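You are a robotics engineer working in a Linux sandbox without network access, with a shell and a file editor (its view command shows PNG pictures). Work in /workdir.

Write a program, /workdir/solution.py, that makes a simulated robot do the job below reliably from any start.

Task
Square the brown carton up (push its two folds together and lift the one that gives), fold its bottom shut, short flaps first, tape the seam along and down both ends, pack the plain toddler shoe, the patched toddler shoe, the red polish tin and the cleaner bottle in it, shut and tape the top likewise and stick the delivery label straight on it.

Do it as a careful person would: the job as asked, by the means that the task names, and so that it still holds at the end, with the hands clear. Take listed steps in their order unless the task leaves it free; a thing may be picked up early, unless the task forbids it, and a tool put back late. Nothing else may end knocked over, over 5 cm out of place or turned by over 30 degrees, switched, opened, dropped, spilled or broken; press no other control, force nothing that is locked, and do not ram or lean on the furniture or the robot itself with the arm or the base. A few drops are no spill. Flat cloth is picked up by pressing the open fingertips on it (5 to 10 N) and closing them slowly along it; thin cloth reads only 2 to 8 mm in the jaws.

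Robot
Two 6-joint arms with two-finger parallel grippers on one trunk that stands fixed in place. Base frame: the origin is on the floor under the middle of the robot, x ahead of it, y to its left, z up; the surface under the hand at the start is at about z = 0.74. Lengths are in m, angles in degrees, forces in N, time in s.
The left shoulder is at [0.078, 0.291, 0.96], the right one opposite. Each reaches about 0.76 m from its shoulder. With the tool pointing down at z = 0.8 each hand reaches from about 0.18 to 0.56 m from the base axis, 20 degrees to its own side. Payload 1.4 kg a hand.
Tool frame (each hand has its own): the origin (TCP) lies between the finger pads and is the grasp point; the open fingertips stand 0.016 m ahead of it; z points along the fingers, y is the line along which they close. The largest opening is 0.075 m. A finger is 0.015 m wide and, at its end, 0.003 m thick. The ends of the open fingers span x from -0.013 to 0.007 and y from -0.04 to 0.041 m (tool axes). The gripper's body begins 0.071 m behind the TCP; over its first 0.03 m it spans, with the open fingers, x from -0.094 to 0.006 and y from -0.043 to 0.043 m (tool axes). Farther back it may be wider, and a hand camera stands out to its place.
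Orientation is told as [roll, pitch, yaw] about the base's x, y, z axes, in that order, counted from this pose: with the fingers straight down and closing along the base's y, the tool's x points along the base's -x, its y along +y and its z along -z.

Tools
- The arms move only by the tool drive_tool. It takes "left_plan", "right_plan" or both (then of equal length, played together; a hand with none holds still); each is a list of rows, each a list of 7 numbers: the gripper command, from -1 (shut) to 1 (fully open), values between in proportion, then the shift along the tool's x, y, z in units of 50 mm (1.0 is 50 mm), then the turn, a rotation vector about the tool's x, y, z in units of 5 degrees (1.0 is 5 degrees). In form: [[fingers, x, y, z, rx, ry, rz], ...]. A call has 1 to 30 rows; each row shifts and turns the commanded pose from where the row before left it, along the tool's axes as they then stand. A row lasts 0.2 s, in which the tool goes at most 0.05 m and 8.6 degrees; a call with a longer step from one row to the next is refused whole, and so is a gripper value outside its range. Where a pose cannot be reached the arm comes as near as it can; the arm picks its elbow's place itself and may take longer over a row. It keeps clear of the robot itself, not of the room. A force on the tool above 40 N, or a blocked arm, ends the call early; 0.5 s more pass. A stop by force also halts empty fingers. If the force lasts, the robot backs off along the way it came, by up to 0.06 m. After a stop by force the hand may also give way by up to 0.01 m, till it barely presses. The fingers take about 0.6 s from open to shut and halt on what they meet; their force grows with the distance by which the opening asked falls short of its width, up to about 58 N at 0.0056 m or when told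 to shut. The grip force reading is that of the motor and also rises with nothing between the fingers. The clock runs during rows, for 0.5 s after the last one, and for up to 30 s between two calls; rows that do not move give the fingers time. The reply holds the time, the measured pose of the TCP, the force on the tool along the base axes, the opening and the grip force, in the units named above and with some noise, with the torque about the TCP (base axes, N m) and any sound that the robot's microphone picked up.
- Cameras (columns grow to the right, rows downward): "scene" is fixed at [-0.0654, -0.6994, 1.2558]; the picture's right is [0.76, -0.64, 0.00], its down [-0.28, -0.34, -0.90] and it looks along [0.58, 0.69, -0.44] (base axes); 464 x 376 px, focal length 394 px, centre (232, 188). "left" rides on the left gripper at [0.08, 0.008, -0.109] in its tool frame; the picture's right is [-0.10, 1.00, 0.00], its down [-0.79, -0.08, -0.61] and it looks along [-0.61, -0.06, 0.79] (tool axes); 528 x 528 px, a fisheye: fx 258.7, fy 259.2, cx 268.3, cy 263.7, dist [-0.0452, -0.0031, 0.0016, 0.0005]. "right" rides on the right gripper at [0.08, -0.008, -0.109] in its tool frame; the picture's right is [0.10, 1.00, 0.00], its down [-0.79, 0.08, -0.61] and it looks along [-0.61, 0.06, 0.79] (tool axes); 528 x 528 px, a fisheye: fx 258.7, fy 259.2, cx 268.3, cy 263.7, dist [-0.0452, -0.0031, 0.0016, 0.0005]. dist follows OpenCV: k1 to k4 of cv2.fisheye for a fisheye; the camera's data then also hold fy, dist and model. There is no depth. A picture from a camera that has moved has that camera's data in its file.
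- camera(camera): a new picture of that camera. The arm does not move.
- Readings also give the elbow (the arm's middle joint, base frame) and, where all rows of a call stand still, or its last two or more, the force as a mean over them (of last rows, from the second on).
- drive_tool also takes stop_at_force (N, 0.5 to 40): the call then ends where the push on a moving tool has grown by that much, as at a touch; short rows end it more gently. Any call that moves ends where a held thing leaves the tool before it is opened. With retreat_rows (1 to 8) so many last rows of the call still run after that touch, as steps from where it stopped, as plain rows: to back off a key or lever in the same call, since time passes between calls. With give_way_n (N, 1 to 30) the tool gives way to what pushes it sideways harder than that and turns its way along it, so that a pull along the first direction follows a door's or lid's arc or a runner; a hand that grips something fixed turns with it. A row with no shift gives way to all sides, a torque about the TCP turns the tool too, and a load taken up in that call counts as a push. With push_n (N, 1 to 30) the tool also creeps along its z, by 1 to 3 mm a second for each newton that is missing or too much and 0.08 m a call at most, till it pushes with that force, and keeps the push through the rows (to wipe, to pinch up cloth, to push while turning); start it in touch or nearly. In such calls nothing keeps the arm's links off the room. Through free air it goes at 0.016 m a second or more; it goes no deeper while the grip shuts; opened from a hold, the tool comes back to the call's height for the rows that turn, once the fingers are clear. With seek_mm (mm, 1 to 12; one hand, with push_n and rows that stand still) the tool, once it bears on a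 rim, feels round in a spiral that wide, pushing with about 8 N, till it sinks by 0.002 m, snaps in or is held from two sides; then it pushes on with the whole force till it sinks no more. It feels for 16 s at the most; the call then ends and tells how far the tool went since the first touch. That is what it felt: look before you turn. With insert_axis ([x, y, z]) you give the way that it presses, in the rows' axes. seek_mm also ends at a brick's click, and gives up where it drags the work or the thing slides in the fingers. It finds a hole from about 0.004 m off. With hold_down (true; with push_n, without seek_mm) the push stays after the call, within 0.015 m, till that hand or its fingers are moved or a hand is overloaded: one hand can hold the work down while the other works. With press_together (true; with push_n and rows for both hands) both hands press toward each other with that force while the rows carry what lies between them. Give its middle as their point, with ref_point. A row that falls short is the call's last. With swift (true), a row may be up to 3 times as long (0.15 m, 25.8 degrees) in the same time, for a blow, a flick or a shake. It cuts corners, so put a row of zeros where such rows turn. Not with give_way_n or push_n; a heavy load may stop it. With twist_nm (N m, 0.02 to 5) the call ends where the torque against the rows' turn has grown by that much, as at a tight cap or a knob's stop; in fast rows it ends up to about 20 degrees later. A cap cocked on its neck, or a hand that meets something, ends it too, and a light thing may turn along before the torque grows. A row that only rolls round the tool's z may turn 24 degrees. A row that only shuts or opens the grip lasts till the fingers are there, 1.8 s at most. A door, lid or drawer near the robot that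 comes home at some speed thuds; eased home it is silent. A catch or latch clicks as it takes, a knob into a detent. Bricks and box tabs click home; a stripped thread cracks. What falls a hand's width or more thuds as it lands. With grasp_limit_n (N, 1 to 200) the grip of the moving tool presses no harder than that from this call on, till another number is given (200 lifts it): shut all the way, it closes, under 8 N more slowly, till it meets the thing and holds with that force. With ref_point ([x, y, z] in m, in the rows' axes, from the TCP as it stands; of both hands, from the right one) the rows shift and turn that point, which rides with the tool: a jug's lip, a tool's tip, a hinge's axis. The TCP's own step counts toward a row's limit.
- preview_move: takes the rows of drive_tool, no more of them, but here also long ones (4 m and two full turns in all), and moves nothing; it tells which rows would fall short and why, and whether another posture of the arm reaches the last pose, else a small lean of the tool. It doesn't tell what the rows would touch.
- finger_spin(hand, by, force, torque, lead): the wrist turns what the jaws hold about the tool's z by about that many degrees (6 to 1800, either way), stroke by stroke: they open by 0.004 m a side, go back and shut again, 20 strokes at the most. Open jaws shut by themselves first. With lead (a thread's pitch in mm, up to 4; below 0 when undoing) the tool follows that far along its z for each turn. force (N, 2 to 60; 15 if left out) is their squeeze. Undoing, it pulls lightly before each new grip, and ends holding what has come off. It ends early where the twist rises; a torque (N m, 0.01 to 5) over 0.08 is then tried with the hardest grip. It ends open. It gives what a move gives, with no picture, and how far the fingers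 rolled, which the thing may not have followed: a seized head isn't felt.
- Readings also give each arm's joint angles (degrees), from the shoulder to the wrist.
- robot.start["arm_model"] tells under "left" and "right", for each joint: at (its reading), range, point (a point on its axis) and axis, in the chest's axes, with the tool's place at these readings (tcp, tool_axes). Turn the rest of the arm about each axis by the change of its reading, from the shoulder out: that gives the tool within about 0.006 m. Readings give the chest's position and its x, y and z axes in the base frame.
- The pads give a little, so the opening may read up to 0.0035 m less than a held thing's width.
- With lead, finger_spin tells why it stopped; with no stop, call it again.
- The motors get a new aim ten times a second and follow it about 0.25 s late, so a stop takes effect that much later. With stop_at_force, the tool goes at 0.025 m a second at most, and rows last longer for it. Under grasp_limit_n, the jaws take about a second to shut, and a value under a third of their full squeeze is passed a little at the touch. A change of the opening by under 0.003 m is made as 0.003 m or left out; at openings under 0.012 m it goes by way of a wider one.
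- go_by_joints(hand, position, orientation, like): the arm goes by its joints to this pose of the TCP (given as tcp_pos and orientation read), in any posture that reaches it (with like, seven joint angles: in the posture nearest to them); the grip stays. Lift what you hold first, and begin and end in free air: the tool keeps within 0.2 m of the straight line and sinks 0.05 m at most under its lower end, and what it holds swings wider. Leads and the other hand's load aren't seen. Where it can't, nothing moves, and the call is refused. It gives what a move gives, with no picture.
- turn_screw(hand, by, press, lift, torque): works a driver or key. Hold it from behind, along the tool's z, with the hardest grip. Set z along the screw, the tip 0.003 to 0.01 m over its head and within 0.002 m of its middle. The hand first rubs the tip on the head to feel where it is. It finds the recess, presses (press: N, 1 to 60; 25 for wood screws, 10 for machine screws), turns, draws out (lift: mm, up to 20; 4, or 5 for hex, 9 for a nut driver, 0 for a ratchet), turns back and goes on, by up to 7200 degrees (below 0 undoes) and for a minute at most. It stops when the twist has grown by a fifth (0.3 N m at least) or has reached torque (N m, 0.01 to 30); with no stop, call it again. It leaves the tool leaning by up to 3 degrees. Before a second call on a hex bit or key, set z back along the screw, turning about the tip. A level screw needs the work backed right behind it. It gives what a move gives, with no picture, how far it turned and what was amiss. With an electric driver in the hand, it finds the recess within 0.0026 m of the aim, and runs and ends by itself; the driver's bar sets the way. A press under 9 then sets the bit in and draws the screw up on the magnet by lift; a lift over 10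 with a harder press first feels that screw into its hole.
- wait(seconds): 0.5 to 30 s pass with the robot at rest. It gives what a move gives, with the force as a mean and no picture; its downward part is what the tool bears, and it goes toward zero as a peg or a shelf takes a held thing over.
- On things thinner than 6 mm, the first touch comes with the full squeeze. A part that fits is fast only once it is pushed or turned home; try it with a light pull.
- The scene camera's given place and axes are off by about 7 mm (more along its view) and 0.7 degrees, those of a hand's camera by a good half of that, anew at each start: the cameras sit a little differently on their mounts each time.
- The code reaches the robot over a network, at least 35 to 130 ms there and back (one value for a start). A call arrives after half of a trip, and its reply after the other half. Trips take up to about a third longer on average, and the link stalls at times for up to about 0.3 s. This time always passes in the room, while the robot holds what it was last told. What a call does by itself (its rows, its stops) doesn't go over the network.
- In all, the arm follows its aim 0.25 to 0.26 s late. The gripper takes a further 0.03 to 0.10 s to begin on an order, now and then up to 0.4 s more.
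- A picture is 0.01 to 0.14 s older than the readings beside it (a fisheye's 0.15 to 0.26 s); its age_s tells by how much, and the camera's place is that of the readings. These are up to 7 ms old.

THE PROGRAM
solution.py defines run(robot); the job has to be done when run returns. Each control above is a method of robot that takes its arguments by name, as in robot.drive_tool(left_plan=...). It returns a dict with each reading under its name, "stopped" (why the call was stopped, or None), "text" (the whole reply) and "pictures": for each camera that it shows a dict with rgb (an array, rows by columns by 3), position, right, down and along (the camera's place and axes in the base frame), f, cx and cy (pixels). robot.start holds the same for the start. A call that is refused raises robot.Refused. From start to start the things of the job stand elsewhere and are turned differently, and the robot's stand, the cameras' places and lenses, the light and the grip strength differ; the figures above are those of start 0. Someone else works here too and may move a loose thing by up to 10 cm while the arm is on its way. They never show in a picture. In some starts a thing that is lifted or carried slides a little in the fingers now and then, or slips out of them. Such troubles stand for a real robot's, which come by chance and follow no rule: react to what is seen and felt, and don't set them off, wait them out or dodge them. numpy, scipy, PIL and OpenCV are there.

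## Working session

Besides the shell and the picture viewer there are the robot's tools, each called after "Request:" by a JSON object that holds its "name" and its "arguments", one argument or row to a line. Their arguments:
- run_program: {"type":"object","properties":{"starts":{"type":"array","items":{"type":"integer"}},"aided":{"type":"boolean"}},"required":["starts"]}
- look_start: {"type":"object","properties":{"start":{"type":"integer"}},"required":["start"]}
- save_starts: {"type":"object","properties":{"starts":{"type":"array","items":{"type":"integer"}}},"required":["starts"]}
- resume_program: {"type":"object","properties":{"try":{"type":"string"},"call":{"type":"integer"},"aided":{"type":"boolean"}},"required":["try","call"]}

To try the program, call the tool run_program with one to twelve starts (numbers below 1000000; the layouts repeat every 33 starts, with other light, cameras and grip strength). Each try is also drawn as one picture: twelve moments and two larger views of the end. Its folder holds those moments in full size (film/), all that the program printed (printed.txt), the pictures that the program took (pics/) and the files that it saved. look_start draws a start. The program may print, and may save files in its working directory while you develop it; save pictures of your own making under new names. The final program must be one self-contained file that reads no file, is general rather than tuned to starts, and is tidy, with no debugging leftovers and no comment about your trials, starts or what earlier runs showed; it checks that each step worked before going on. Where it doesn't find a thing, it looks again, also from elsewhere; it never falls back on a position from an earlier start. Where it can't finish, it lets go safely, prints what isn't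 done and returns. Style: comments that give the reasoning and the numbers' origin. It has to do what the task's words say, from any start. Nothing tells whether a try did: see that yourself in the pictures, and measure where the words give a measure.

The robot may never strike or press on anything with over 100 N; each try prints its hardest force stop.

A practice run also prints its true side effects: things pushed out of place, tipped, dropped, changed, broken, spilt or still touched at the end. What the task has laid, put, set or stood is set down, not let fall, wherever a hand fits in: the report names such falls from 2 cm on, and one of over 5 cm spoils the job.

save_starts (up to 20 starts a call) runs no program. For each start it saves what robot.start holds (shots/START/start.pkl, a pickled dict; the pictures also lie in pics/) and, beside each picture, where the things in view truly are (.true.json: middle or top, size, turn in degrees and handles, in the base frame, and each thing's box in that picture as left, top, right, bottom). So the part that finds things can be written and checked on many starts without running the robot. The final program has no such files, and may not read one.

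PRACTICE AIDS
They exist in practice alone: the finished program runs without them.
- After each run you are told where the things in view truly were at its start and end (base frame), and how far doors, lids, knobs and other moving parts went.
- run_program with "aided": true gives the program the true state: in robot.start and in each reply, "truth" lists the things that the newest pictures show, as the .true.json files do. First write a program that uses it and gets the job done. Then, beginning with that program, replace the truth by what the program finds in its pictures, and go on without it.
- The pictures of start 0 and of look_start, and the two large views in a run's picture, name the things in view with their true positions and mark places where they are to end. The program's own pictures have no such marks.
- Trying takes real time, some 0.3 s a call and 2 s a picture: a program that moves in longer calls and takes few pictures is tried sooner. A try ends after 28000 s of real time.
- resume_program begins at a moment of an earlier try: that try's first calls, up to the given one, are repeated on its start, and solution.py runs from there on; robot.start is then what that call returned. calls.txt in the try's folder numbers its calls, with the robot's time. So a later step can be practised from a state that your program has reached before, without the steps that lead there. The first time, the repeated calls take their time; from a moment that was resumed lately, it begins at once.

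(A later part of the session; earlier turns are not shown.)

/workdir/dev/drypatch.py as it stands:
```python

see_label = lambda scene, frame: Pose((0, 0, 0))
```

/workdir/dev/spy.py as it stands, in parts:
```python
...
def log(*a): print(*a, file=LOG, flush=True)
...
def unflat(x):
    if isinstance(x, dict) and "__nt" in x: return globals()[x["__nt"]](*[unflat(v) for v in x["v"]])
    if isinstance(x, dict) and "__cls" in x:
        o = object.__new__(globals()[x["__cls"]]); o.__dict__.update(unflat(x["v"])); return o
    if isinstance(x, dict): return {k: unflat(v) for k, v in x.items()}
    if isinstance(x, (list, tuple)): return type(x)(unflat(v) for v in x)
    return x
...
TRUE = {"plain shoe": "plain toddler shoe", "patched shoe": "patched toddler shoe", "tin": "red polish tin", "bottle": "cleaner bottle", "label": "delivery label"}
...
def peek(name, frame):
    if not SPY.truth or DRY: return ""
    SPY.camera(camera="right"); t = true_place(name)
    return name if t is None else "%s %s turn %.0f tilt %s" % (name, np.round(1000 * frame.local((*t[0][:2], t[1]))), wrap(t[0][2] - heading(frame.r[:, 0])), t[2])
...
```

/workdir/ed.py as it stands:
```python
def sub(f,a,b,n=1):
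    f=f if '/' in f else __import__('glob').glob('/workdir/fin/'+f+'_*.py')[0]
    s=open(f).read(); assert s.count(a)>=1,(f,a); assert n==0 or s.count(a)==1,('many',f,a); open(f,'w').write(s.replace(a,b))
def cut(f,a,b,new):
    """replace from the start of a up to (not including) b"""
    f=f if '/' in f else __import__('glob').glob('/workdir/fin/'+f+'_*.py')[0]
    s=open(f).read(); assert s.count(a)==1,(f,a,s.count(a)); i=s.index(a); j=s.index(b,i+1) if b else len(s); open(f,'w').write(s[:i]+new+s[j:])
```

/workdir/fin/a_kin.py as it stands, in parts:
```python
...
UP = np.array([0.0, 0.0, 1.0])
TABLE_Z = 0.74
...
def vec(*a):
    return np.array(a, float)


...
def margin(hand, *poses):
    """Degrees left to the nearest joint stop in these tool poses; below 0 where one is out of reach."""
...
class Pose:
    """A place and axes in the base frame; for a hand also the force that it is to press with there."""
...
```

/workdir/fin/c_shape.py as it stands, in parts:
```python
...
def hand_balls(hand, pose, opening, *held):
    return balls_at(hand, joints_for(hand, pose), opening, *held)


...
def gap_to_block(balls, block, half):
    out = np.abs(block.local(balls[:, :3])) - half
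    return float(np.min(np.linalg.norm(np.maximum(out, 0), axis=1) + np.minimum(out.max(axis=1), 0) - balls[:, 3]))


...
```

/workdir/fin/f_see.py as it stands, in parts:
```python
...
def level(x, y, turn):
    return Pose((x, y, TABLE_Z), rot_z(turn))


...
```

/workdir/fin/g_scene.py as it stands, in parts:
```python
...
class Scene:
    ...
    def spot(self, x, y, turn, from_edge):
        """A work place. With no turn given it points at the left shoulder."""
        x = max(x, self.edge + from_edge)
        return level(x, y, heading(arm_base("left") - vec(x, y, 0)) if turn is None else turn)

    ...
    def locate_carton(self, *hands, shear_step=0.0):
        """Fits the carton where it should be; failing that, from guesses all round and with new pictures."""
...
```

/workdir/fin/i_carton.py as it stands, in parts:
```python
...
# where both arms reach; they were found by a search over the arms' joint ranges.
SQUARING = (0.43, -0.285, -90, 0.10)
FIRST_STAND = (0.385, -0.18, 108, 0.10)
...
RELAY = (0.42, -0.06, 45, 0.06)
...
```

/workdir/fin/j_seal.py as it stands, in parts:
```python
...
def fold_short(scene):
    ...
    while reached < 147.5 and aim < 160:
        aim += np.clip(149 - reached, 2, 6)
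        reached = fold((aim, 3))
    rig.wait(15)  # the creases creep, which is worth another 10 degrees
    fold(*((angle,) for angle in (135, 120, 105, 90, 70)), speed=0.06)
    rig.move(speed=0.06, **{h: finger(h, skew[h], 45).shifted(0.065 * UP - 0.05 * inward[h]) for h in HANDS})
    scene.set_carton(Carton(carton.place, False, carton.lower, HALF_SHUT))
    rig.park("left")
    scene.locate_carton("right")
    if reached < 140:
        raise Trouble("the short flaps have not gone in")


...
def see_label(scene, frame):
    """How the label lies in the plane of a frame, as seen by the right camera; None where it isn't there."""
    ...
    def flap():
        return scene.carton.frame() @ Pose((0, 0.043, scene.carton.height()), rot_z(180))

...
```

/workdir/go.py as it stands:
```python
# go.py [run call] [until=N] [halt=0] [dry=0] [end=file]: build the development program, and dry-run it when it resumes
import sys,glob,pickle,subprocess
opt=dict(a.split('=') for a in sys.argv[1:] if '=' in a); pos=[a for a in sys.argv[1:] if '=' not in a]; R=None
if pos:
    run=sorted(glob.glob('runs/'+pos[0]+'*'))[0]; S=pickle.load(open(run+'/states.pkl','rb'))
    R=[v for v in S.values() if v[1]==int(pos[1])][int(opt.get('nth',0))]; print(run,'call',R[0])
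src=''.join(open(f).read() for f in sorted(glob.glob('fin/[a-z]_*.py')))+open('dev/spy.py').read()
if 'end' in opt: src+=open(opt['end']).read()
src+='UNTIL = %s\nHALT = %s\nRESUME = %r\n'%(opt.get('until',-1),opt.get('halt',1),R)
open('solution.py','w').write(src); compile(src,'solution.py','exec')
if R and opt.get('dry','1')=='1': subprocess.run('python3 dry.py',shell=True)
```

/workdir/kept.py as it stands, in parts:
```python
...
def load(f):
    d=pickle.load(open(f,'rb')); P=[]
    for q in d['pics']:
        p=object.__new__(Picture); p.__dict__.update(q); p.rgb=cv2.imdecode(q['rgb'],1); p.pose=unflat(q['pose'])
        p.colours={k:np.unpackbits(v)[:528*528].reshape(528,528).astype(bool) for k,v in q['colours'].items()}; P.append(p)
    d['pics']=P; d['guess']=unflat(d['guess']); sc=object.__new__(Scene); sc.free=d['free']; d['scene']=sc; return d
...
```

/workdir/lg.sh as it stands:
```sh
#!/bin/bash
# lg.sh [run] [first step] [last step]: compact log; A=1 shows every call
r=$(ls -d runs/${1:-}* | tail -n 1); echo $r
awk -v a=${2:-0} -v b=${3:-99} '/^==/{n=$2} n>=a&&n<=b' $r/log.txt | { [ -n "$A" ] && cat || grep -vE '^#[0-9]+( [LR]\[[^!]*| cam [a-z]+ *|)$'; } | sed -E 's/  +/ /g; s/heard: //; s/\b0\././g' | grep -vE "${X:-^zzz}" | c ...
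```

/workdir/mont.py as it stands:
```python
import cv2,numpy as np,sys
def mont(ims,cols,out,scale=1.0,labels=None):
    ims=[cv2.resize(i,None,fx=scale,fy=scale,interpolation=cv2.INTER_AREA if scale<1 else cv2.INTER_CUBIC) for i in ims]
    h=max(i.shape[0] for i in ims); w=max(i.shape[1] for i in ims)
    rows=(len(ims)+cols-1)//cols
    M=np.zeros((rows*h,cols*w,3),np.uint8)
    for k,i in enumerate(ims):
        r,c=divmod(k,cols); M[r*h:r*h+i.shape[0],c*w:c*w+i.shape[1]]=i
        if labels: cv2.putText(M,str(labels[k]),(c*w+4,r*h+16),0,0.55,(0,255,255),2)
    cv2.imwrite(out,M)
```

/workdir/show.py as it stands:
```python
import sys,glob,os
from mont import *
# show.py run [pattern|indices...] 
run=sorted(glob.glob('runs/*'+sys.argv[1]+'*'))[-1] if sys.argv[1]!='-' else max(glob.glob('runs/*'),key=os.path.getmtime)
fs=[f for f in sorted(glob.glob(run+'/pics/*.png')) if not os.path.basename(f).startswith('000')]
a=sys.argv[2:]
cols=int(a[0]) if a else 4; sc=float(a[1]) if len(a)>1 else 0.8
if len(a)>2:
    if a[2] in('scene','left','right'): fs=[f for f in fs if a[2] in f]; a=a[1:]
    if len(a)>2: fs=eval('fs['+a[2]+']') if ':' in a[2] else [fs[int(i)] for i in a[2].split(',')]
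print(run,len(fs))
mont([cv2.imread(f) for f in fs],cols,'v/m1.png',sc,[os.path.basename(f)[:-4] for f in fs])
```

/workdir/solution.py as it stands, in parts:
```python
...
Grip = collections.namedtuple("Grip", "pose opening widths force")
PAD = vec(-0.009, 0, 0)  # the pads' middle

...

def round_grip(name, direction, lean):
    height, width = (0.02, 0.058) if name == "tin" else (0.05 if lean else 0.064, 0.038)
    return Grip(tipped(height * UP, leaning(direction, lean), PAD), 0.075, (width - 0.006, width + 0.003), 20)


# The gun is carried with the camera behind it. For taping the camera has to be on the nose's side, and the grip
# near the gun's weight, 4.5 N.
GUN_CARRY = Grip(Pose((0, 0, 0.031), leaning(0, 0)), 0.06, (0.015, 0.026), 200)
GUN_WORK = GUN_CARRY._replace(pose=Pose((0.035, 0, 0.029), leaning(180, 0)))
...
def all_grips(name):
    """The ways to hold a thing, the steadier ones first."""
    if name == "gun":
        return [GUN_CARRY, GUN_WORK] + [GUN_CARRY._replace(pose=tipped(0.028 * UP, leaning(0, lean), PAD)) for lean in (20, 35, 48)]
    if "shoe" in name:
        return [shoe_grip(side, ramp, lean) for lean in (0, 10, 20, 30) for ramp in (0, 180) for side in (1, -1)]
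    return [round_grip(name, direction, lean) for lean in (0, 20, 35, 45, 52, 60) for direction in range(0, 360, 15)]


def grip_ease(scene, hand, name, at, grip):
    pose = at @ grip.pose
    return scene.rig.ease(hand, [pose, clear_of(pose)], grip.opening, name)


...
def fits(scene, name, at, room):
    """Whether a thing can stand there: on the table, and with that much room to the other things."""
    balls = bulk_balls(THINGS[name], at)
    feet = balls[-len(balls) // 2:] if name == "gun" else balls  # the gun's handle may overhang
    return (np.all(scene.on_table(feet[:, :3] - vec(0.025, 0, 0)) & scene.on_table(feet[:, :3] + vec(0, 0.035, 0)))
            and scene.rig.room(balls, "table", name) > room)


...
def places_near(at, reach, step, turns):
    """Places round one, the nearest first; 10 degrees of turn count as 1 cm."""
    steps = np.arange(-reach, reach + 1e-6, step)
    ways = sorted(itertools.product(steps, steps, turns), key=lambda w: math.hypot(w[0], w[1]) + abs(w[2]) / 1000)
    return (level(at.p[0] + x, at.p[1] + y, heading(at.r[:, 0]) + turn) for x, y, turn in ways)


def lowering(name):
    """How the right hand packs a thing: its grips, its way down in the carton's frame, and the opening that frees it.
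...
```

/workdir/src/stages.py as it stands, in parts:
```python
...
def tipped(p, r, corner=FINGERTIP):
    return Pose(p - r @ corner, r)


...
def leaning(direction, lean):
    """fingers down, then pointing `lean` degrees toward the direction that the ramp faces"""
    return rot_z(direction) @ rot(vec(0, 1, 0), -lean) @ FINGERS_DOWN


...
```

```bash
cd /workdir && ./lg.sh "" 21 | tail -22; rm -f v/m1.png; python3 show.py - 3 0.7 right -6:
```

```text
runs/090_start7
== 21 stick the label on call 574 t1062 cpu0
#578 cam right batf=90 frtf=90 letf=90 lew=92 ritf=92
 carton .423 -.111 130 off 3 6 0 shear 0 q0.98
 search label .431 .253 -17 off 1 1 0 q0.87
 best reach the label (30, 45, 1) 1
 search label .430 .257 -15 off -0 5 2 q0.93
 see label [-.002 .004 -2.5 ] q0.72
 carton .421 -.110 129 off 2 6 -1 shear 0 q0.64
TROUBLE the carton does not look as it should | locate_carton < stick_label
runs/090_start7 6
```

View /workdir/v/m1.png

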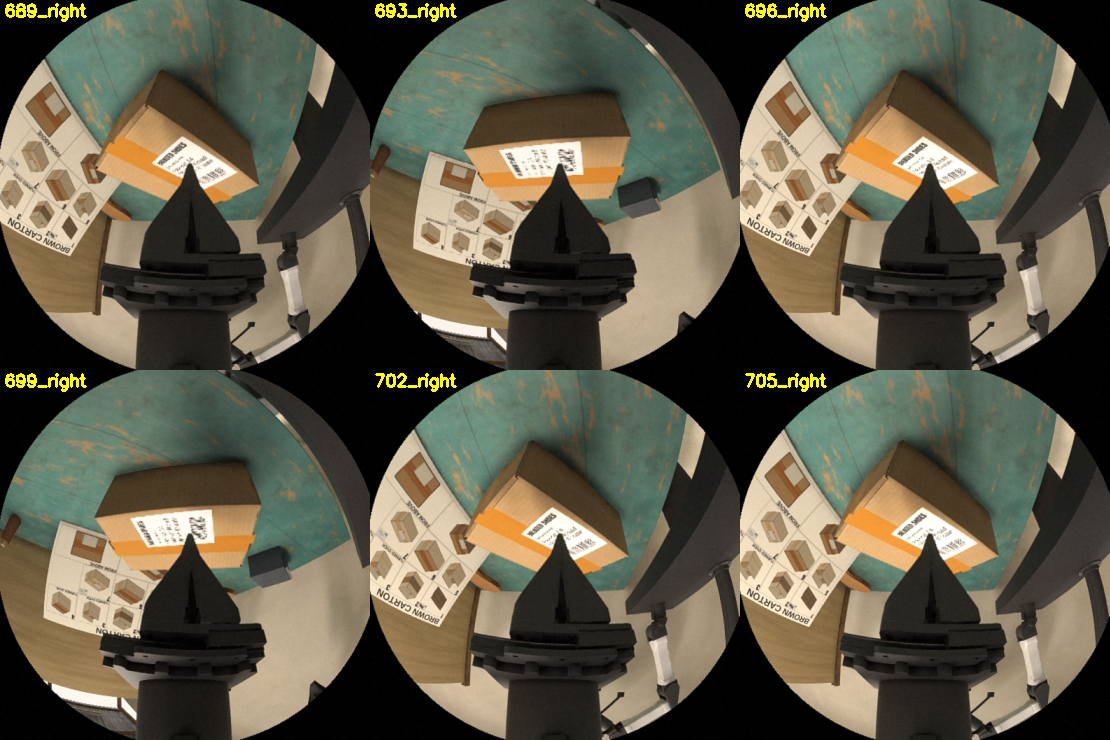

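```bash
cd /workdir && cat > /tmp/e.py <<'E'
import sys; sys.path.insert(0,'/workdir')
from ed import *
sub('j','''    scene.locate_carton("right")
    lies = see_label(scene, flap())
    log("   label", peek("label", flap()))''','''    lies = see_label(scene, goal)
    log("   label", peek("label", goal))''')
sub('i','SQUARING = (0.43, -0.285, -90, 0.10)','SQUARING = (0.43, -0.285, -90, 0.07)')
E
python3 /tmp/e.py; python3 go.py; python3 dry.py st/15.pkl
```

```text
15 dry to step 14 10s over  near {} 14:TROUBLE no way is found to carry the tin | best < choose < take < carry < pack
```

```bash
cd /workdir && cat > o15.py <<'E'
from kept import *
def state(f,step):
    S=pickle.load(open(f,'rb')); sc=unflat(pickle.loads(zlib.decompress([v for v in S.values() if v[1]==step][0][2]))); return sc
if __name__=='__main__':
    sc=state('/tmp/dry/15/states.pkl',14); print({k:v.round(2) for k,v in sc.places.items()},sc.edge,sc.back,sc.carton.place)
    name='tin'; grips=lowering(name)[0]; at=level(*sc.places[name])
    print('left grips',sorted([round(grip_ease(sc,'left',name,at,g),2) for g in all_grips(name)])[-5:])
    R=[(a.p[:2].round(2).tolist(),fits(sc,name,a,.02),round(max(grip_ease(sc,'right',name,a,g) for g in grips[:7]),1)) for a in places_near(sc.spot(*RELAY),.06,.03,(0,))]
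    print(R)
    import json
    for s in range(33):
        o={}
        for f in glob.glob('shots/%d/pics/*.true.json'%s):
            T=json.load(open(f)); T=T if isinstance(T,list) else T['things']
            for t in T:
                for k,n in TRUE.items():
                    if t['name']==n and k!='label': o[k]=round(math.dist(t['centre'][:2],(.06,.3)),2)
        if max(o.values())>.55: print(s,o)
E
python3 o15.py | sed 's/np.float64//g; s/np.True_/T/g; s/np.False_/F/g'
```

```text
{'gun': array([ 0.37, -0.71, 22.5 ]), 'carton': array([  0.43,  -0.28, -90.  ]), 'label': array([0.65, 0.23, 8.75]), 'plain shoe': array([ 0.42, -0.06, 45.  ]), 'patched shoe': array([ 0.42, -0.04, 45.  ]), 'tin': array([0.7 , 0.02, 0.  ]), 'bottle': array([0.74, 0.11, 0.  ])} 0.35000000000000026 0.8100000000000006 [ 0.45 -0.29 98.  ]
left grips [-7.5, -7.5, -7.5, -7.5, -7.5]
[([0.42, -0.06], True, 1), ([0.39, -0.06], F, 1), ([0.42, -0.09], True, 0.6), ([0.42, -0.03], True, 1), ([0.45, -0.06], True, 1), ([0.39, -0.09], F, 0.9), ([0.39, -0.03], F, 1), ([0.45, -0.09], True, 0.3), ([0.45, -0.03], True, 1), ([0.36, -0.06], F, 1), ([0.42, -0.12], False, -1.3), ([0.42, 0.0], True, 1), ([0.48, -0.06], True, 1), ([0.36, -0.09], F, 1), ([0.36, -0.03], F, 1), ([0.39, -0.12], F, -1.0), ([0.39, 0.0], F, 1), ([0.45, -0.12], False, -1.5), ([0.45, 0.0], True, 1), ([0.48, -0.09], True, 0.0), ([0.48, -0.03], True, 1), ([0.36, -0.12], F, -0.6), ([0.36, 0.0], F, 1), ([0.48, -0.12], False, -1.8), ([0.48, 0.0], True, 1)]
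0 {'plain shoe': 0.35, 'patched shoe': 0.4, 'tin': 0.37, 'bottle': 0.69}
1 {'plain shoe': 0.39, 'patched shoe': 0.43, 'tin': 0.58, 'bottle': 0.68}
2 {'plain shoe': 0.27, 'patched shoe': 0.42, 'tin': 0.4, 'bottle': 0.59}
3 {'plain shoe': 0.35, 'patched shoe': 0.3, 'tin': 0.5, 'bottle': 0.63}
6 {'plain shoe': 0.4, 'patched shoe': 0.4, 'tin': 0.54, 'bottle': 0.75}
8 {'plain shoe': 0.42, 'patched shoe': 0.49, 'tin': 0.38, 'bottle': 0.75}
9 {'plain shoe': 0.39, 'patched shoe': 0.36, 'tin': 0.67, 'bottle': 0.51}
10 {'plain shoe': 0.32, 'patched shoe': 0.37, 'tin': 0.59, 'bottle': 0.53}
11 {'plain shoe': 0.36, 'patched shoe': 0.41, 'tin': 0.69, 'bottle': 0.6}
15 {'plain shoe': 0.48, 'patched shoe': 0.38, 'tin': 0.7, 'bottle': 0.69}
16 {'plain shoe': 0.32, 'patched shoe': 0.4, 'tin': 0.57, 'bottle': 0.72}
17 {'plain shoe': 0.42, 'patched shoe': 0.36, 'tin': 0.63, 'bottle': 0.47}
18 {'plain shoe': 0.3, 'patched shoe': 0.3, 'tin': 0.66, 'bottle': 0.41}
19 {'plain shoe': 0.21, 'patched shoe': 0.26, 'tin': 0.4, 'bottle': 0.58}
20 {'plain shoe': 0.3, 'patched shoe': 0.39, 'tin': 0.54, 'bottle': 0.66}
21 {'plain shoe': 0.47, 'patched shoe': 0.41, 'tin': 0.53, 'bottle': 0.71}
22 {'plain shoe': 0.25, 'patched shoe': 0.42, 'tin': 0.61, 'bottle': 0.46}
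23 {'plain shoe': 0.32, 'patched shoe': 0.39, 'tin': 0.53, 'bottle': 0.63}
24 {'plain shoe': 0.22, 'patched shoe': 0.33, 'tin': 0.47, 'bottle': 0.6}
26 {'plain shoe': 0.39, 'patched shoe': 0.42, 'tin': 0.56, 'bottle': 0.66}
27 {'plain shoe': 0.36, 'patched shoe': 0.43, 'tin': 0.62, 'bottle': 0.71}
28 {'plain shoe': 0.31, 'patched shoe': 0.37, 'tin': 0.52, 'bottle': 0.63}
29 {'plain shoe': 0.32, 'patched shoe': 0.36, 'tin': 0.5, 'bottle': 0.69}
30 {'plain shoe': 0.41, 'patched shoe': 0.43, 'tin': 0.65, 'bottle': 0.51}
31 {'plain shoe': 0.24, 'patched shoe': 0.35, 'tin': 0.54, 'bottle': 0.58}
32 {'plain shoe': 0.27, 'patched shoe': 0.35, 'tin': 0.51, 'bottle': 0.62}
```

```bash
cd /workdir && cat > /tmp/n.py <<'E'
import sys; sys.path.insert(0,'/workdir')
from kept import *
T=(Pose((0.5, 0, TABLE_Z - 0.1)), vec(2, 2, 0.1))
for name,h,lean,pt in (('tin',.02,45,PAD),('tin',.02,52,PAD),('tin',.016,52,vec(-.003,0,.011)),('tin',.016,55,vec(-.003,0,.011)),('tin',.017,57,vec(-.003,0,.012)),('bot',.05,60,PAD),('bot',.05,66,vec(-.005,0,.008)),('cap',.08,70,vec(-.005,0,.008)),('cap',.08,76,vec(-.005,0,.008))):
    ok=[]
    for d in np.arange(.3,.8,.002):
        p=tipped(vec(.06+d,.3,TABLE_Z+h),leaning(0,lean),pt); m=margin('left',p)
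        if m>0: ok.append((d,m,gap_to_block(hand_balls('left',p,.075),*T)))
    print(name,lean,'from %.3f to %.3f'%(ok[0][0],ok[-1][0]),'m>4 to %.3f'%max(d for d,m,g in ok if m>4),'gap %.3f'%ok[-1][2])
E
python3 /tmp/n.py
```

```text
tin 45 from 0.300 to 0.680 m>4 to 0.676 gap 0.003
tin 52 from 0.300 to 0.702 m>4 to 0.698 gap 0.004
tin 52 from 0.300 to 0.706 m>4 to 0.704 gap 0.011
tin 55 from 0.300 to 0.716 m>4 to 0.712 gap 0.003
tin 57 from 0.300 to 0.722 m>4 to 0.720 gap -0.001
bot 60 from 0.300 to 0.724 m>4 to 0.722 gap 0.013
bot 66 from 0.348 to 0.744 m>4 to 0.742 gap 0.004
cap 70 from 0.346 to 0.754 m>4 to 0.750 gap 0.024
cap 76 from 0.420 to 0.764 m>4 to 0.762 gap 0.008
```

```bash
cd /workdir && cat > /tmp/e.py <<'E'
import sys; sys.path.insert(0,'/workdir')
from ed import *
sub('h','''PAD = vec(-0.009, 0, 0)  # the pads' middle''','''PAD, PAD_TIP = vec(-0.009, 0, 0), vec(-0.003, 0, 0.011)  # the pads' middle, and their end''')
cut('h','def round_grip(','\n\n# The gun is carried','''def round_grip(name, direction, lean):
    """Far off, the hand leans so much that its camera nears the table: then it takes the tin with its tips, the bottle by its cap."""
    if name == "tin":
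        height, width, point = (0.02, 0.058, PAD) if lean <= 52 else (0.016, 0.058, PAD_TIP)
    else:
        height, width, point = (0.05 if lean else 0.064, 0.038, PAD) if lean <= 60 else (0.08, 0.024, PAD_TIP)
    return Grip(tipped(height * UP, leaning(direction, lean), point), 0.075, (width - 0.006, width + 0.003), 20)
''')
sub('h','''    return [round_grip(name, direction, lean) for lean in (0, 20, 35, 45, 52, 60) for direction in range(0, 360, 15)]''',
'''    leans = (0, 20, 35, 45, 52, 55) if name == "tin" else (0, 20, 35, 45, 52, 60, 68, 75)
    return [round_grip(name, direction, lean) for lean in leans for direction in range(0, 360, 15 if lean < 50 else 5)]''')
E
python3 /tmp/e.py; python3 go.py; python3 dry.py st/15.pkl; du -sh runs/087_start7 runs; df -h /workdir | tail -1
```

```text
15 dry to step 20 14s over 20r:10.8 near {} 20:TROUBLE the right hand cannot reach [0.285 0.07  0.879] | _command < command < move < roll < tape
56M	runs/087_start7
965M	runs
/dev/vda        252G  2.6G   79G   4% /
```

Request:
{"name": "run_program", "arguments": {
  "starts": [0,1,2,3,4,5],
  "aided": true
}}

```text
start 0: the program ran to its end; ended at 1236 s after 686 calls; force stops 0; side effects: none; picture: runs/091_start0/film.png
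truly, at the start (base frame, m): plain toddler shoe middle [0.385, 0.166, 0.761], turned -88.0 degrees; brown carton inside top [0.426, -0.129, 0.828], turned -95.0 degrees; patched toddler shoe middle [0.385, 0.074, 0.761], turned -91.0 degrees; red polish tin middle [0.431, 0.267, 0.752], turned 167.0 degrees; cleaner bottle middle [0.687, 0.007, 0.784], turned 69.0 degrees; delivery label middle [0.565, 0.185, 0.815], turned -90.0 degrees; brown carton left bottom flap middle [0.384, -0.089, 0.749], turned to 0.0 degrees (shut 90.0, open 0.0); brown carton front bottom flap middle [0.377, -0.124, 0.742], turned to 0.0 degrees (shut 90.0, open 0.0); brown carton left wall middle [0.479, -0.098, 0.749], turned to 2.0 degrees (shut 90.0, open 0.0); brown carton back bottom flap middle [0.361, -0.293, 0.752], turned to 0.0 degrees (shut 90.0, open 0.0); brown carton right bottom flap middle [0.362, -0.328, 0.745], turned to -0.0 degrees (shut 90.0, open 0.0); label feeder middle [0.591, 0.185, 0.777], turned -90.0 degrees; brown carton back wall middle [0.459, -0.302, 0.752], turned to 178.0 degrees (shut 90.0, open 0.0); brown carton left top flap middle [0.573, -0.107, 0.749], turned to 0.0 degrees (shut 90.0, open 0.0); brown carton right wall middle [0.456, -0.337, 0.745], turned to 2.0 degrees (shut 90.0, open 0.0); brown carton front top flap middle [0.574, -0.142, 0.742], turned to 0.0 degrees (shut 90.0, open 0.0)
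truly, at the end (base frame, m): delivery label middle [0.398, -0.125, 0.855], turned -139.0 degrees; brown carton back top flap middle [0.397, -0.127, 0.853], turned to 90.2 degrees (shut 90.0, open 0.0); brown carton right top flap middle [0.486, -0.158, 0.848], turned to 91.5 degrees (shut 90.0, open 0.0); brown carton back wall middle [0.365, -0.156, 0.797], turned to 87.9 degrees (shut 90.0, open 0.0); brown carton right wall middle [0.513, -0.191, 0.797], turned to 92.1 degrees (shut 90.0, open 0.0); brown carton front top flap middle [0.466, -0.074, 0.853], turned to 90.2 degrees (shut 90.0, open 0.0)
truly, parts that move: brown carton left bottom flap turns from 90 (shut) to 0 (open) degrees: 0 at the start, 0 to 153.6 on the way, 90 at the end; brown carton front bottom flap turns from 90 (shut) to 0 (open) degrees: 0 at the start, -2.5 to 90.3 on the way, 90.1 at the end; brown carton left wall turns from 90 (shut) to 0 (open) degrees: 2 at the start, 2 to 135 on the way, 92.1 at the end; brown carton back bottom flap turns from 90 (shut) to 0 (open) degrees: 0 at the start, -10.8 to 90.4 on the way, 90 at the end; brown carton right bottom flap turns from 90 (shut) to 0 (open) degrees: -0 at the start, -0 to 148.6 on the way, 89.8 at the end; brown carton back wall turns from 90 (shut) to 0 (open) degrees: 178 at the start, 45 to 178 on the way, 87.9 at the end; brown carton left top flap turns from 90 (shut) to 0 (open) degrees: 0 at the start, 0 to 144.1 on the way, 90 at the end; brown carton right wall turns from 90 (shut) to 0 (open) degrees: 2 at the start, 2 to 135 on the way, 92.1 at the end

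start 1: the program ran to its end; ended at 740 s after 396 calls; force stops 1, the hardest at 40 N; side effects: toddler shoe right is still touched; picture: runs/091_start1/film.png
truly, at the start (base frame, m): brown carton middle [0.38, -0.159, 0.742], turned -76.0 degrees; plain toddler shoe middle [0.426, 0.163, 0.761], turned 142.0 degrees; brown carton inside top [0.331, -0.171, 0.828], turned -76.0 degrees; patched toddler shoe middle [0.385, 0.024, 0.761], turned -91.0 degrees; red polish tin middle [0.555, 0.003, 0.752], turned -89.0 degrees; cleaner bottle middle [0.65, -0.037, 0.784], turned 3.0 degrees; delivery label middle [0.641, 0.077, 0.815], turned -86.0 degrees; brown carton front bottom flap middle [0.284, -0.183, 0.742], turned to 0.0 degrees (shut 90.0, open 0.0); brown carton left bottom flap middle [0.279, -0.147, 0.749], turned to 0.0 degrees (shut 90.0, open 0.0); brown carton back bottom flap middle [0.324, -0.347, 0.752], turned to 0.0 degrees (shut 90.0, open 0.0); brown carton left wall middle [0.371, -0.125, 0.749], turned to 2.0 degrees (shut 90.0, open 0.0); brown carton back wall middle [0.42, -0.324, 0.752], turned to 178.0 degrees (shut 90.0, open 0.0); brown carton right bottom flap middle [0.337, -0.381, 0.745], turned to -0.0 degrees (shut 90.0, open 0.0); brown carton right wall middle [0.429, -0.358, 0.745], turned to 2.0 degrees (shut 90.0, open 0.0); brown carton front top flap middle [0.476, -0.135, 0.742], turned to 0.0 degrees (shut 90.0, open 0.0); brown carton left top flap middle [0.463, -0.102, 0.749], turned to 0.0 degrees (shut 90.0, open 0.0)
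truly, at the end (base frame, m): brown carton middle [0.482, -0.276, 0.797], turned -80.0 degrees; plain toddler shoe middle [0.443, -0.243, 0.768], turned 10.0 degrees; brown carton inside top [0.397, -0.291, 0.748], turned -80.0 degrees; patched toddler shoe middle [0.332, 0.219, 0.762], turned -63.0 degrees; red polish tin middle [0.529, 0.077, 0.752], turned -66.0 degrees; cleaner bottle middle [0.65, -0.037, 0.784], turned 3.0 degrees; delivery label middle [0.641, 0.077, 0.815], turned -86.0 degrees; brown carton back top flap middle [0.311, -0.299, 0.896], turned to 0.9 degrees (shut 90.0, open 0.0); brown carton right top flap middle [0.417, -0.407, 0.892], turned to -0.0 degrees (shut 90.0, open 0.0); brown carton front top flap middle [0.478, -0.276, 0.896], turned to 5.4 degrees (shut 90.0, open 0.0); brown carton left top flap middle [0.375, -0.167, 0.892], turned to 0.0 degrees (shut 90.0, open 0.0); brown carton left wall middle [0.375, -0.167, 0.797], turned to 92.1 degrees (shut 90.0, open 0.0); label feeder middle [0.666, 0.079, 0.777], turned -86.0 degrees; brown carton back wall middle [0.31, -0.299, 0.797], turned to 87.9 degrees (shut 90.0, open 0.0); brown carton right wall middle [0.417, -0.407, 0.797], turned to 92.1 degrees (shut 90.0, open 0.0); brown carton left bottom flap middle [0.381, -0.21, 0.746], turned to 90.0 degrees (shut 90.0, open 0.0)
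truly, parts that move: brown carton front bottom flap turns from 90 (shut) to 0 (open) degrees: 0 at the start, -2.4 to 90.3 on the way, 90.2 at the end; brown carton left bottom flap turns from 90 (shut) to 0 (open) degrees: 0 at the start, 0 to 92.9 on the way, 90 at the end; brown carton back bottom flap turns from 90 (shut) to 0 (open) degrees: 0 at the start, -10.1 to 90.3 on the way, 90.3 at the end; brown carton left wall turns from 90 (shut) to 0 (open) degrees: 2 at the start, 2 to 135 on the way, 92.1 at the end; brown carton back wall turns from 90 (shut) to 0 (open) degrees: 178 at the start, 45 to 178 on the way, 87.9 at the end; brown carton right bottom flap turns from 90 (shut) to 0 (open) degrees: -0 at the start, -0 to 147.6 on the way, 90 at the end; brown carton right wall turns from 90 (shut) to 0 (open) degrees: 2 at the start, 2 to 135 on the way, 92.1 at the end; brown carton front top flap turns from 90 (shut) to 0 (open) degrees: 0 at the start, -10.3 to 5.4 on the way, 5.4 at the end
Trying to pack the patched shoe: a move was stopped: stopped in row 6 (left hand): the force on the tool passed its limit at 40 N (the readings are from after the stop); the commanded pose is now the measured one

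start 2: the program ran to its end; ended at 95 s after 62 calls; force stops 0; side effects: none; picture: runs/091_start2/film.png
truly, at the start (base frame, m): plain toddler shoe middle [0.325, 0.277, 0.761], turned -1.0 degrees; brown carton inside top [0.385, 0.001, 0.828], turned -95.0 degrees; patched toddler shoe middle [0.461, 0.176, 0.761], turned 80.0 degrees; red polish tin middle [0.455, 0.342, 0.752], turned -77.0 degrees; cleaner bottle middle [0.639, 0.179, 0.784], turned -138.0 degrees; delivery label middle [0.572, 0.301, 0.815], turned -76.0 degrees; brown carton front bottom flap middle [0.336, 0.005, 0.742], turned to 0.0 degrees (shut 90.0, open 0.0); brown carton left bottom flap middle [0.343, 0.04, 0.749], turned to 0.0 degrees (shut 90.0, open 0.0); brown carton back bottom flap middle [0.32, -0.164, 0.752], turned to 0.0 degrees (shut 90.0, open 0.0); brown carton right bottom flap middle [0.32, -0.199, 0.745], turned to -0.0 degrees (shut 90.0, open 0.0); brown carton left wall middle [0.438, 0.031, 0.749], turned to 2.0 degrees (shut 90.0, open 0.0); brown carton back wall middle [0.418, -0.173, 0.752], turned to 178.0 degrees (shut 90.0, open 0.0); brown carton right wall middle [0.415, -0.208, 0.745], turned to 2.0 degrees (shut 90.0, open 0.0); label feeder middle [0.597, 0.307, 0.777], turned -76.0 degrees; brown carton left top flap middle [0.532, 0.022, 0.749], turned to 0.0 degrees (shut 90.0, open 0.0); brown carton front top flap middle [0.533, -0.014, 0.742], turned to 0.0 degrees (shut 90.0, open 0.0)
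truly, at the end (base frame, m): brown carton middle [0.434, -0.004, 0.742], turned -95.0 degrees; plain toddler shoe middle [0.325, 0.277, 0.761], turned -1.0 degrees; brown carton inside top [0.385, 0.001, 0.828], turned -95.0 degrees; patched toddler shoe middle [0.461, 0.176, 0.761], turned 80.0 degrees; red polish tin middle [0.455, 0.342, 0.752], turned -77.0 degrees; cleaner bottle middle [0.639, 0.179, 0.784], turned -138.0 degrees; delivery label middle [0.572, 0.301, 0.815], turned -76.0 degrees; red tape gun middle [0.555, -0.472, 0.769], turned -3.0 degrees; brown carton right top flap middle [0.509, -0.217, 0.745], turned to -0.0 degrees (shut 90.0, open 0.0); cone of thread middle [0.785, -0.5, 0.796], turned -90.0 degrees; cone of thread middle [0.425, -0.66, 0.796], turned -90.0 degrees; shoe tacks can middle [0.675, -0.655, 0.779], turned -90.0 degrees; brown carton back top flap middle [0.517, -0.183, 0.752], turned to 0.0 degrees (shut 90.0, open 0.0); brown carton right wall middle [0.415, -0.208, 0.745], turned to 2.0 degrees (shut 90.0, open 0.0); brown carton back wall middle [0.418, -0.173, 0.752], turned to 178.0 degrees (shut 90.0, open 0.0); carton leaflet middle [0.708, -0.144, 0.873], turned -94.0 degrees
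truly, parts that move: brown carton front bottom flap turns from 90 (shut) to 0 (open) degrees: 0 at the start, 0 to 0 on the way, 0 at the end; brown carton left bottom flap turns from 90 (shut) to 0 (open) degrees: 0 at the start, 0 to 0 on the way, 0 at the end; brown carton back bottom flap turns from 90 (shut) to 0 (open) degrees: 0 at the start, 0 to 0 on the way, 0 at the end; brown carton right bottom flap turns from 90 (shut) to 0 (open) degrees: -0 at the start, -0 to -0 on the way, -0 at the end; brown carton left wall turns from 90 (shut) to 0 (open) degrees: 2 at the start, 2 to 2 on the way, 2 at the end; brown carton back wall turns from 90 (shut) to 0 (open) degrees: 178 at the start, 178 to 178 on the way, 178 at the end; brown carton right wall turns from 90 (shut) to 0 (open) degrees: 2 at the start, 2 to 2 on the way, 2 at the end; brown carton left top flap turns from 90 (shut) to 0 (open) degrees: 0 at the start, 0 to 0 on the way, 0 at the end
Trying to put the tape gun aside: no way is found to carry the gun

start 3: the program ran to its end; ended at 96 s after 62 calls; force stops 0; side effects: none; picture: runs/091_start3/film.png
truly, at the start (base frame, m): brown carton middle [0.362, -0.032, 0.742], turned -62.0 degrees; plain toddler shoe middle [0.4, 0.362, 0.761], turned 168.0 degrees; brown carton inside top [0.318, -0.054, 0.828], turned -62.0 degrees; patched toddler shoe middle [0.335, 0.174, 0.761], turned -91.0 degrees; red polish tin middle [0.54, 0.156, 0.752], turned -107.0 degrees; cleaner bottle middle [0.636, 0.057, 0.784], turned 96.0 degrees; delivery label middle [0.498, 0.285, 0.815], turned -96.0 degrees; brown carton left bottom flap middle [0.262, -0.044, 0.749], turned to 0.0 degrees (shut 90.0, open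 0.0); brown carton front bottom flap middle [0.275, -0.077, 0.742], turned to 0.0 degrees (shut 90.0, open 0.0); brown carton left wall middle [0.346, 0.0, 0.749], turned to 2.0 degrees (shut 90.0, open 0.0); brown carton left top flap middle [0.43, 0.044, 0.749], turned to 0.0 degrees (shut 90.0, open 0.0); brown carton back bottom flap middle [0.353, -0.228, 0.752], turned to 0.0 degrees (shut 90.0, open 0.0); brown carton front top flap middle [0.45, 0.014, 0.742], turned to 0.0 degrees (shut 90.0, open 0.0); brown carton back wall middle [0.441, -0.182, 0.752], turned to 178.0 degrees (shut 90.0, open 0.0); brown carton right bottom flap middle [0.373, -0.257, 0.745], turned to -0.0 degrees (shut 90.0, open 0.0); brown carton right wall middle [0.457, -0.213, 0.745], turned to 2.0 degrees (shut 90.0, open 0.0)
truly, at the end (base frame, m): plain toddler shoe middle [0.4, 0.362, 0.761], turned 168.0 degrees; brown carton inside top [0.318, -0.054, 0.828], turned -62.0 degrees; patched toddler shoe middle [0.335, 0.174, 0.761], turned -91.0 degrees; red polish tin middle [0.54, 0.156, 0.752], turned -107.0 degrees; cleaner bottle middle [0.636, 0.057, 0.784], turned 96.0 degrees; delivery label middle [0.498, 0.285, 0.815], turned -96.0 degrees; red tape gun middle [0.526, -0.38, 0.769], turned 22.0 degrees; brown carton right wall middle [0.457, -0.213, 0.745], turned to 2.0 degrees (shut 90.0, open 0.0); brown carton right bottom flap middle [0.373, -0.257, 0.745], turned to -0.0 degrees (shut 90.0, open 0.0); brown carton back wall middle [0.441, -0.182, 0.752], turned to 178.0 degrees (shut 90.0, open 0.0); brown carton back top flap middle [0.528, -0.136, 0.752], turned to 0.0 degrees (shut 90.0, open 0.0); brown carton back bottom flap middle [0.353, -0.228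, 0.752], turned to 0.0 degrees (shut 90.0, open 0.0); cone of thread middle [0.785, -0.5, 0.796], turned -90.0 degrees; cone of thread middle [0.425, -0.66, 0.796], turned -90.0 degrees; shoe tacks can middle [0.675, -0.655, 0.779], turned -90.0 degrees; brown carton front top flap middle [0.45, 0.014, 0.742], turned to 0.0 degrees (shut 90.0, open 0.0)
truly, parts that move: brown carton left bottom flap turns from 90 (shut) to 0 (open) degrees: 0 at the start, 0 to 0 on the way, 0 at the end; brown carton front bottom flap turns from 90 (shut) to 0 (open) degrees: 0 at the start, 0 to 0 on the way, 0 at the end; brown carton left wall turns from 90 (shut) to 0 (open) degrees: 2 at the start, 2 to 2 on the way, 2 at the end; brown carton left top flap turns from 90 (shut) to 0 (open) degrees: 0 at the start, 0 to 0 on the way, 0 at the end; brown carton back bottom flap turns from 90 (shut) to 0 (open) degrees: 0 at the start, 0 to 0 on the way, 0 at the end; brown carton front top flap turns from 90 (shut) to 0 (open) degrees: 0 at the start, 0 to 0 on the way, 0 at the end; brown carton back wall turns from 90 (shut) to 0 (open) degrees: 178 at the start, 178 to 178 on the way, 178 at the end; brown carton right bottom flap turns from 90 (shut) to 0 (open) degrees: -0 at the start, -0 to -0 on the way, -0 at the end
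Trying to put the tape gun aside: no way is found to carry the gun

start 4: the program ran to its end; ended at 94 s after 62 calls; force stops 0; side effects: none; picture: runs/091_start4/film.png
truly, at the start (base frame, m): plain toddler shoe middle [0.284, 0.267, 0.761], turned -91.0 degrees; brown carton inside top [0.377, -0.007, 0.828], turned -112.0 degrees; patched toddler shoe middle [0.301, 0.184, 0.761], turned -95.0 degrees; red polish tin middle [0.274, 0.373, 0.752], turned -22.0 degrees; cleaner bottle middle [0.575, 0.107, 0.784], turned 23.0 degrees; delivery label middle [0.451, 0.276, 0.815], turned -104.0 degrees; brown carton front bottom flap middle [0.331, 0.011, 0.742], turned to 0.0 degrees (shut 90.0, open 0.0); brown carton back bottom flap middle [0.269, -0.147, 0.752], turned to 0.0 degrees (shut 90.0, open 0.0); brown carton left bottom flap middle [0.348, 0.042, 0.749], turned to 0.0 degrees (shut 90.0, open 0.0); label feeder middle [0.477, 0.27, 0.777], turned -104.0 degrees; brown carton right bottom flap middle [0.259, -0.181, 0.745], turned to -0.0 degrees (shut 90.0, open 0.0); brown carton back wall middle [0.361, -0.183, 0.752], turned to 178.0 degrees (shut 90.0, open 0.0); brown carton left wall middle [0.436, 0.007, 0.749], turned to 2.0 degrees (shut 90.0, open 0.0); brown carton right wall middle [0.348, -0.216, 0.745], turned to 2.0 degrees (shut 90.0, open 0.0); brown carton front top flap middle [0.515, -0.062, 0.742], turned to 0.0 degrees (shut 90.0, open 0.0); brown carton left top flap middle [0.525, -0.028, 0.749], turned to 0.0 degrees (shut 90.0, open 0.0)
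truly, at the end (base frame, m): brown carton middle [0.423, -0.025, 0.742], turned -112.0 degrees; plain toddler shoe middle [0.284, 0.267, 0.761], turned -91.0 degrees; brown carton inside top [0.377, -0.007, 0.828], turned -112.0 degrees; patched toddler shoe middle [0.301, 0.184, 0.761], turned -95.0 degrees; cleaner bottle middle [0.575, 0.107, 0.784], turned 23.0 degrees; delivery label middle [0.451, 0.276, 0.815], turned -104.0 degrees; red tape gun middle [0.465, -0.473, 0.769], turned 19.0 degrees; brown carton right top flap middle [0.436, -0.251, 0.745], turned to -0.0 degrees (shut 90.0, open 0.0); brown carton back top flap middle [0.452, -0.22, 0.752], turned to 0.0 degrees (shut 90.0, open 0.0); cone of thread middle [0.375, -0.66, 0.796], turned -90.0 degrees; cone of thread middle [0.735, -0.5, 0.796], turned -90.0 degrees; shoe tacks can middle [0.625, -0.655, 0.779], turned -90.0 degrees; brown carton right wall middle [0.348, -0.216, 0.745], turned to 2.0 degrees (shut 90.0, open 0.0); brown carton back wall middle [0.361, -0.183, 0.752], turned to 178.0 degrees (shut 90.0, open 0.0); brown carton right bottom flap middle [0.259, -0.181, 0.745], turned to -0.0 degrees (shut 90.0, open 0.0); brown carton back bottom flap middle [0.269, -0.147, 0.752], turned to 0.0 degrees (shut 90.0, open 0.0)
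truly, parts that move: brown carton front bottom flap turns from 90 (shut) to 0 (open) degrees: 0 at the start, 0 to 0 on the way, 0 at the end; brown carton back bottom flap turns from 90 (shut) to 0 (open) degrees: 0 at the start, 0 to 0 on the way, 0 at the end; brown carton left bottom flap turns from 90 (shut) to 0 (open) degrees: 0 at the start, 0 to 0 on the way, 0 at the end; brown carton right bottom flap turns from 90 (shut) to 0 (open) degrees: -0 at the start, -0 to -0 on the way, -0 at the end; brown carton back wall turns from 90 (shut) to 0 (open) degrees: 178 at the start, 178 to 178 on the way, 178 at the end; brown carton left wall turns from 90 (shut) to 0 (open) degrees: 2 at the start, 2 to 2 on the way, 2 at the end; brown carton right wall turns from 90 (shut) to 0 (open) degrees: 2 at the start, 2 to 2 on the way, 2 at the end; brown carton front top flap turns from 90 (shut) to 0 (open) degrees: 0 at the start, 0 to 0 on the way, 0 at the end
Trying to put the tape gun aside: no way is found to carry the gun

start 5: the program ran to its end; ended at 543 s after 285 calls; force stops 0; side effects: none; picture: runs/091_start5/film.png
truly, at the start (base frame, m): brown carton middle [0.316, -0.095, 0.742], turned -75.0 degrees; plain toddler shoe middle [0.241, 0.279, 0.761], turned 169.0 degrees; brown carton inside top [0.268, -0.108, 0.828], turned -75.0 degrees; patched toddler shoe middle [0.339, 0.152, 0.761], turned -87.0 degrees; red polish tin middle [0.491, 0.035, 0.752], turned 109.0 degrees; cleaner bottle middle [0.351, 0.262, 0.784], turned -148.0 degrees; delivery label middle [0.508, 0.217, 0.815], turned -92.0 degrees; brown carton left wall middle [0.307, -0.061, 0.749], turned to 2.0 degrees (shut 90.0, open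 0.0); brown carton left bottom flap middle [0.215, -0.086, 0.749], turned to 0.0 degrees (shut 90.0, open 0.0); brown carton front bottom flap middle [0.221, -0.121, 0.742], turned to 0.0 degrees (shut 90.0, open 0.0); brown carton left top flap middle [0.399, -0.036, 0.749], turned to 0.0 degrees (shut 90.0, open 0.0); brown carton front top flap middle [0.412, -0.069, 0.742], turned to 0.0 degrees (shut 90.0, open 0.0); brown carton back wall middle [0.361, -0.259, 0.752], turned to 178.0 degrees (shut 90.0, open 0.0); brown carton back bottom flap middle [0.266, -0.285, 0.752], turned to 0.0 degrees (shut 90.0, open 0.0); brown carton back top flap middle [0.456, -0.233, 0.752], turned to 0.0 degrees (shut 90.0, open 0.0); label feeder middle [0.534, 0.216, 0.777], turned -92.0 degrees
truly, at the end (base frame, m): brown carton middle [0.193, 0.046, 0.881], turned -76.0 degrees; plain toddler shoe middle [0.241, 0.279, 0.761], turned 169.0 degrees; brown carton inside top [0.278, 0.066, 0.931], turned -76.0 degrees; patched toddler shoe middle [0.4, 0.22, 0.761], turned -115.0 degrees; red polish tin middle [0.488, 0.088, 0.752], turned -4.0 degrees; cleaner bottle middle [0.388, 0.336, 0.759], turned 160.0 degrees; delivery label middle [0.508, 0.217, 0.815], turned -92.0 degrees; red tape gun middle [0.293, -0.633, 0.769], turned 29.0 degrees; cone of thread middle [0.375, -0.71, 0.796], turned -90.0 degrees; brown carton back bottom flap middle [0.371, 0.082, 0.98], turned to -10.6 degrees (shut 90.0, open 0.0); brown carton left bottom flap middle [0.258, 0.139, 0.931], turned to 93.4 degrees (shut 90.0, open 0.0); brown carton left wall middle [0.25, 0.181, 0.881], turned to 87.7 degrees (shut 90.0, open 0.0); brown carton back wall middle [0.363, 0.08, 0.881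], turned to 92.3 degrees (shut 90.0, open 0.0); shoe tacks can middle [0.625, -0.705, 0.779], turned -90.0 degrees; brown carton front bottom flap middle [0.18, 0.042, 0.978], turned to -18.5 degrees (shut 90.0, open 0.0); brown carton right bottom flap middle [0.298, -0.013, 0.935], turned to 88.3 degrees (shut 90.0, open 0.0)
truly, parts that move: brown carton left wall turns from 90 (shut) to 0 (open) degrees: 2 at the start, 2 to 135 on the way, 87.7 at the end; brown carton left bottom flap turns from 90 (shut) to 0 (open) degrees: 0 at the start, 0 to 153.3 on the way, 93.4 at the end; brown carton front bottom flap turns from 90 (shut) to 0 (open) degrees: 0 at the start, -42.1 to 16.1 on the way, -18.5 at the end; brown carton left top flap turns from 90 (shut) to 0 (open) degrees: 0 at the start, 0 to 1.3 on the way, 1.3 at the end; brown carton front top flap turns from 90 (shut) to 0 (open) degrees: 0 at the start, -0.6 to 4.5 on the way, 1.9 at the end; brown carton back wall turns from 90 (shut) to 0 (open) degrees: 178 at the start, 45 to 178 on the way, 92.3 at the end; brown carton back bottom flap turns from 90 (shut) to 0 (open) degrees: 0 at the start, -41.2 to 29.5 on the way, -10.6 at the end; brown carton back top flap turns from 90 (shut) to 0 (open) degrees: 0 at the start, 0 to 11.2 on the way, 0.7 at the end
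Trying to tape the bottom: the strip of tape is not whole
```

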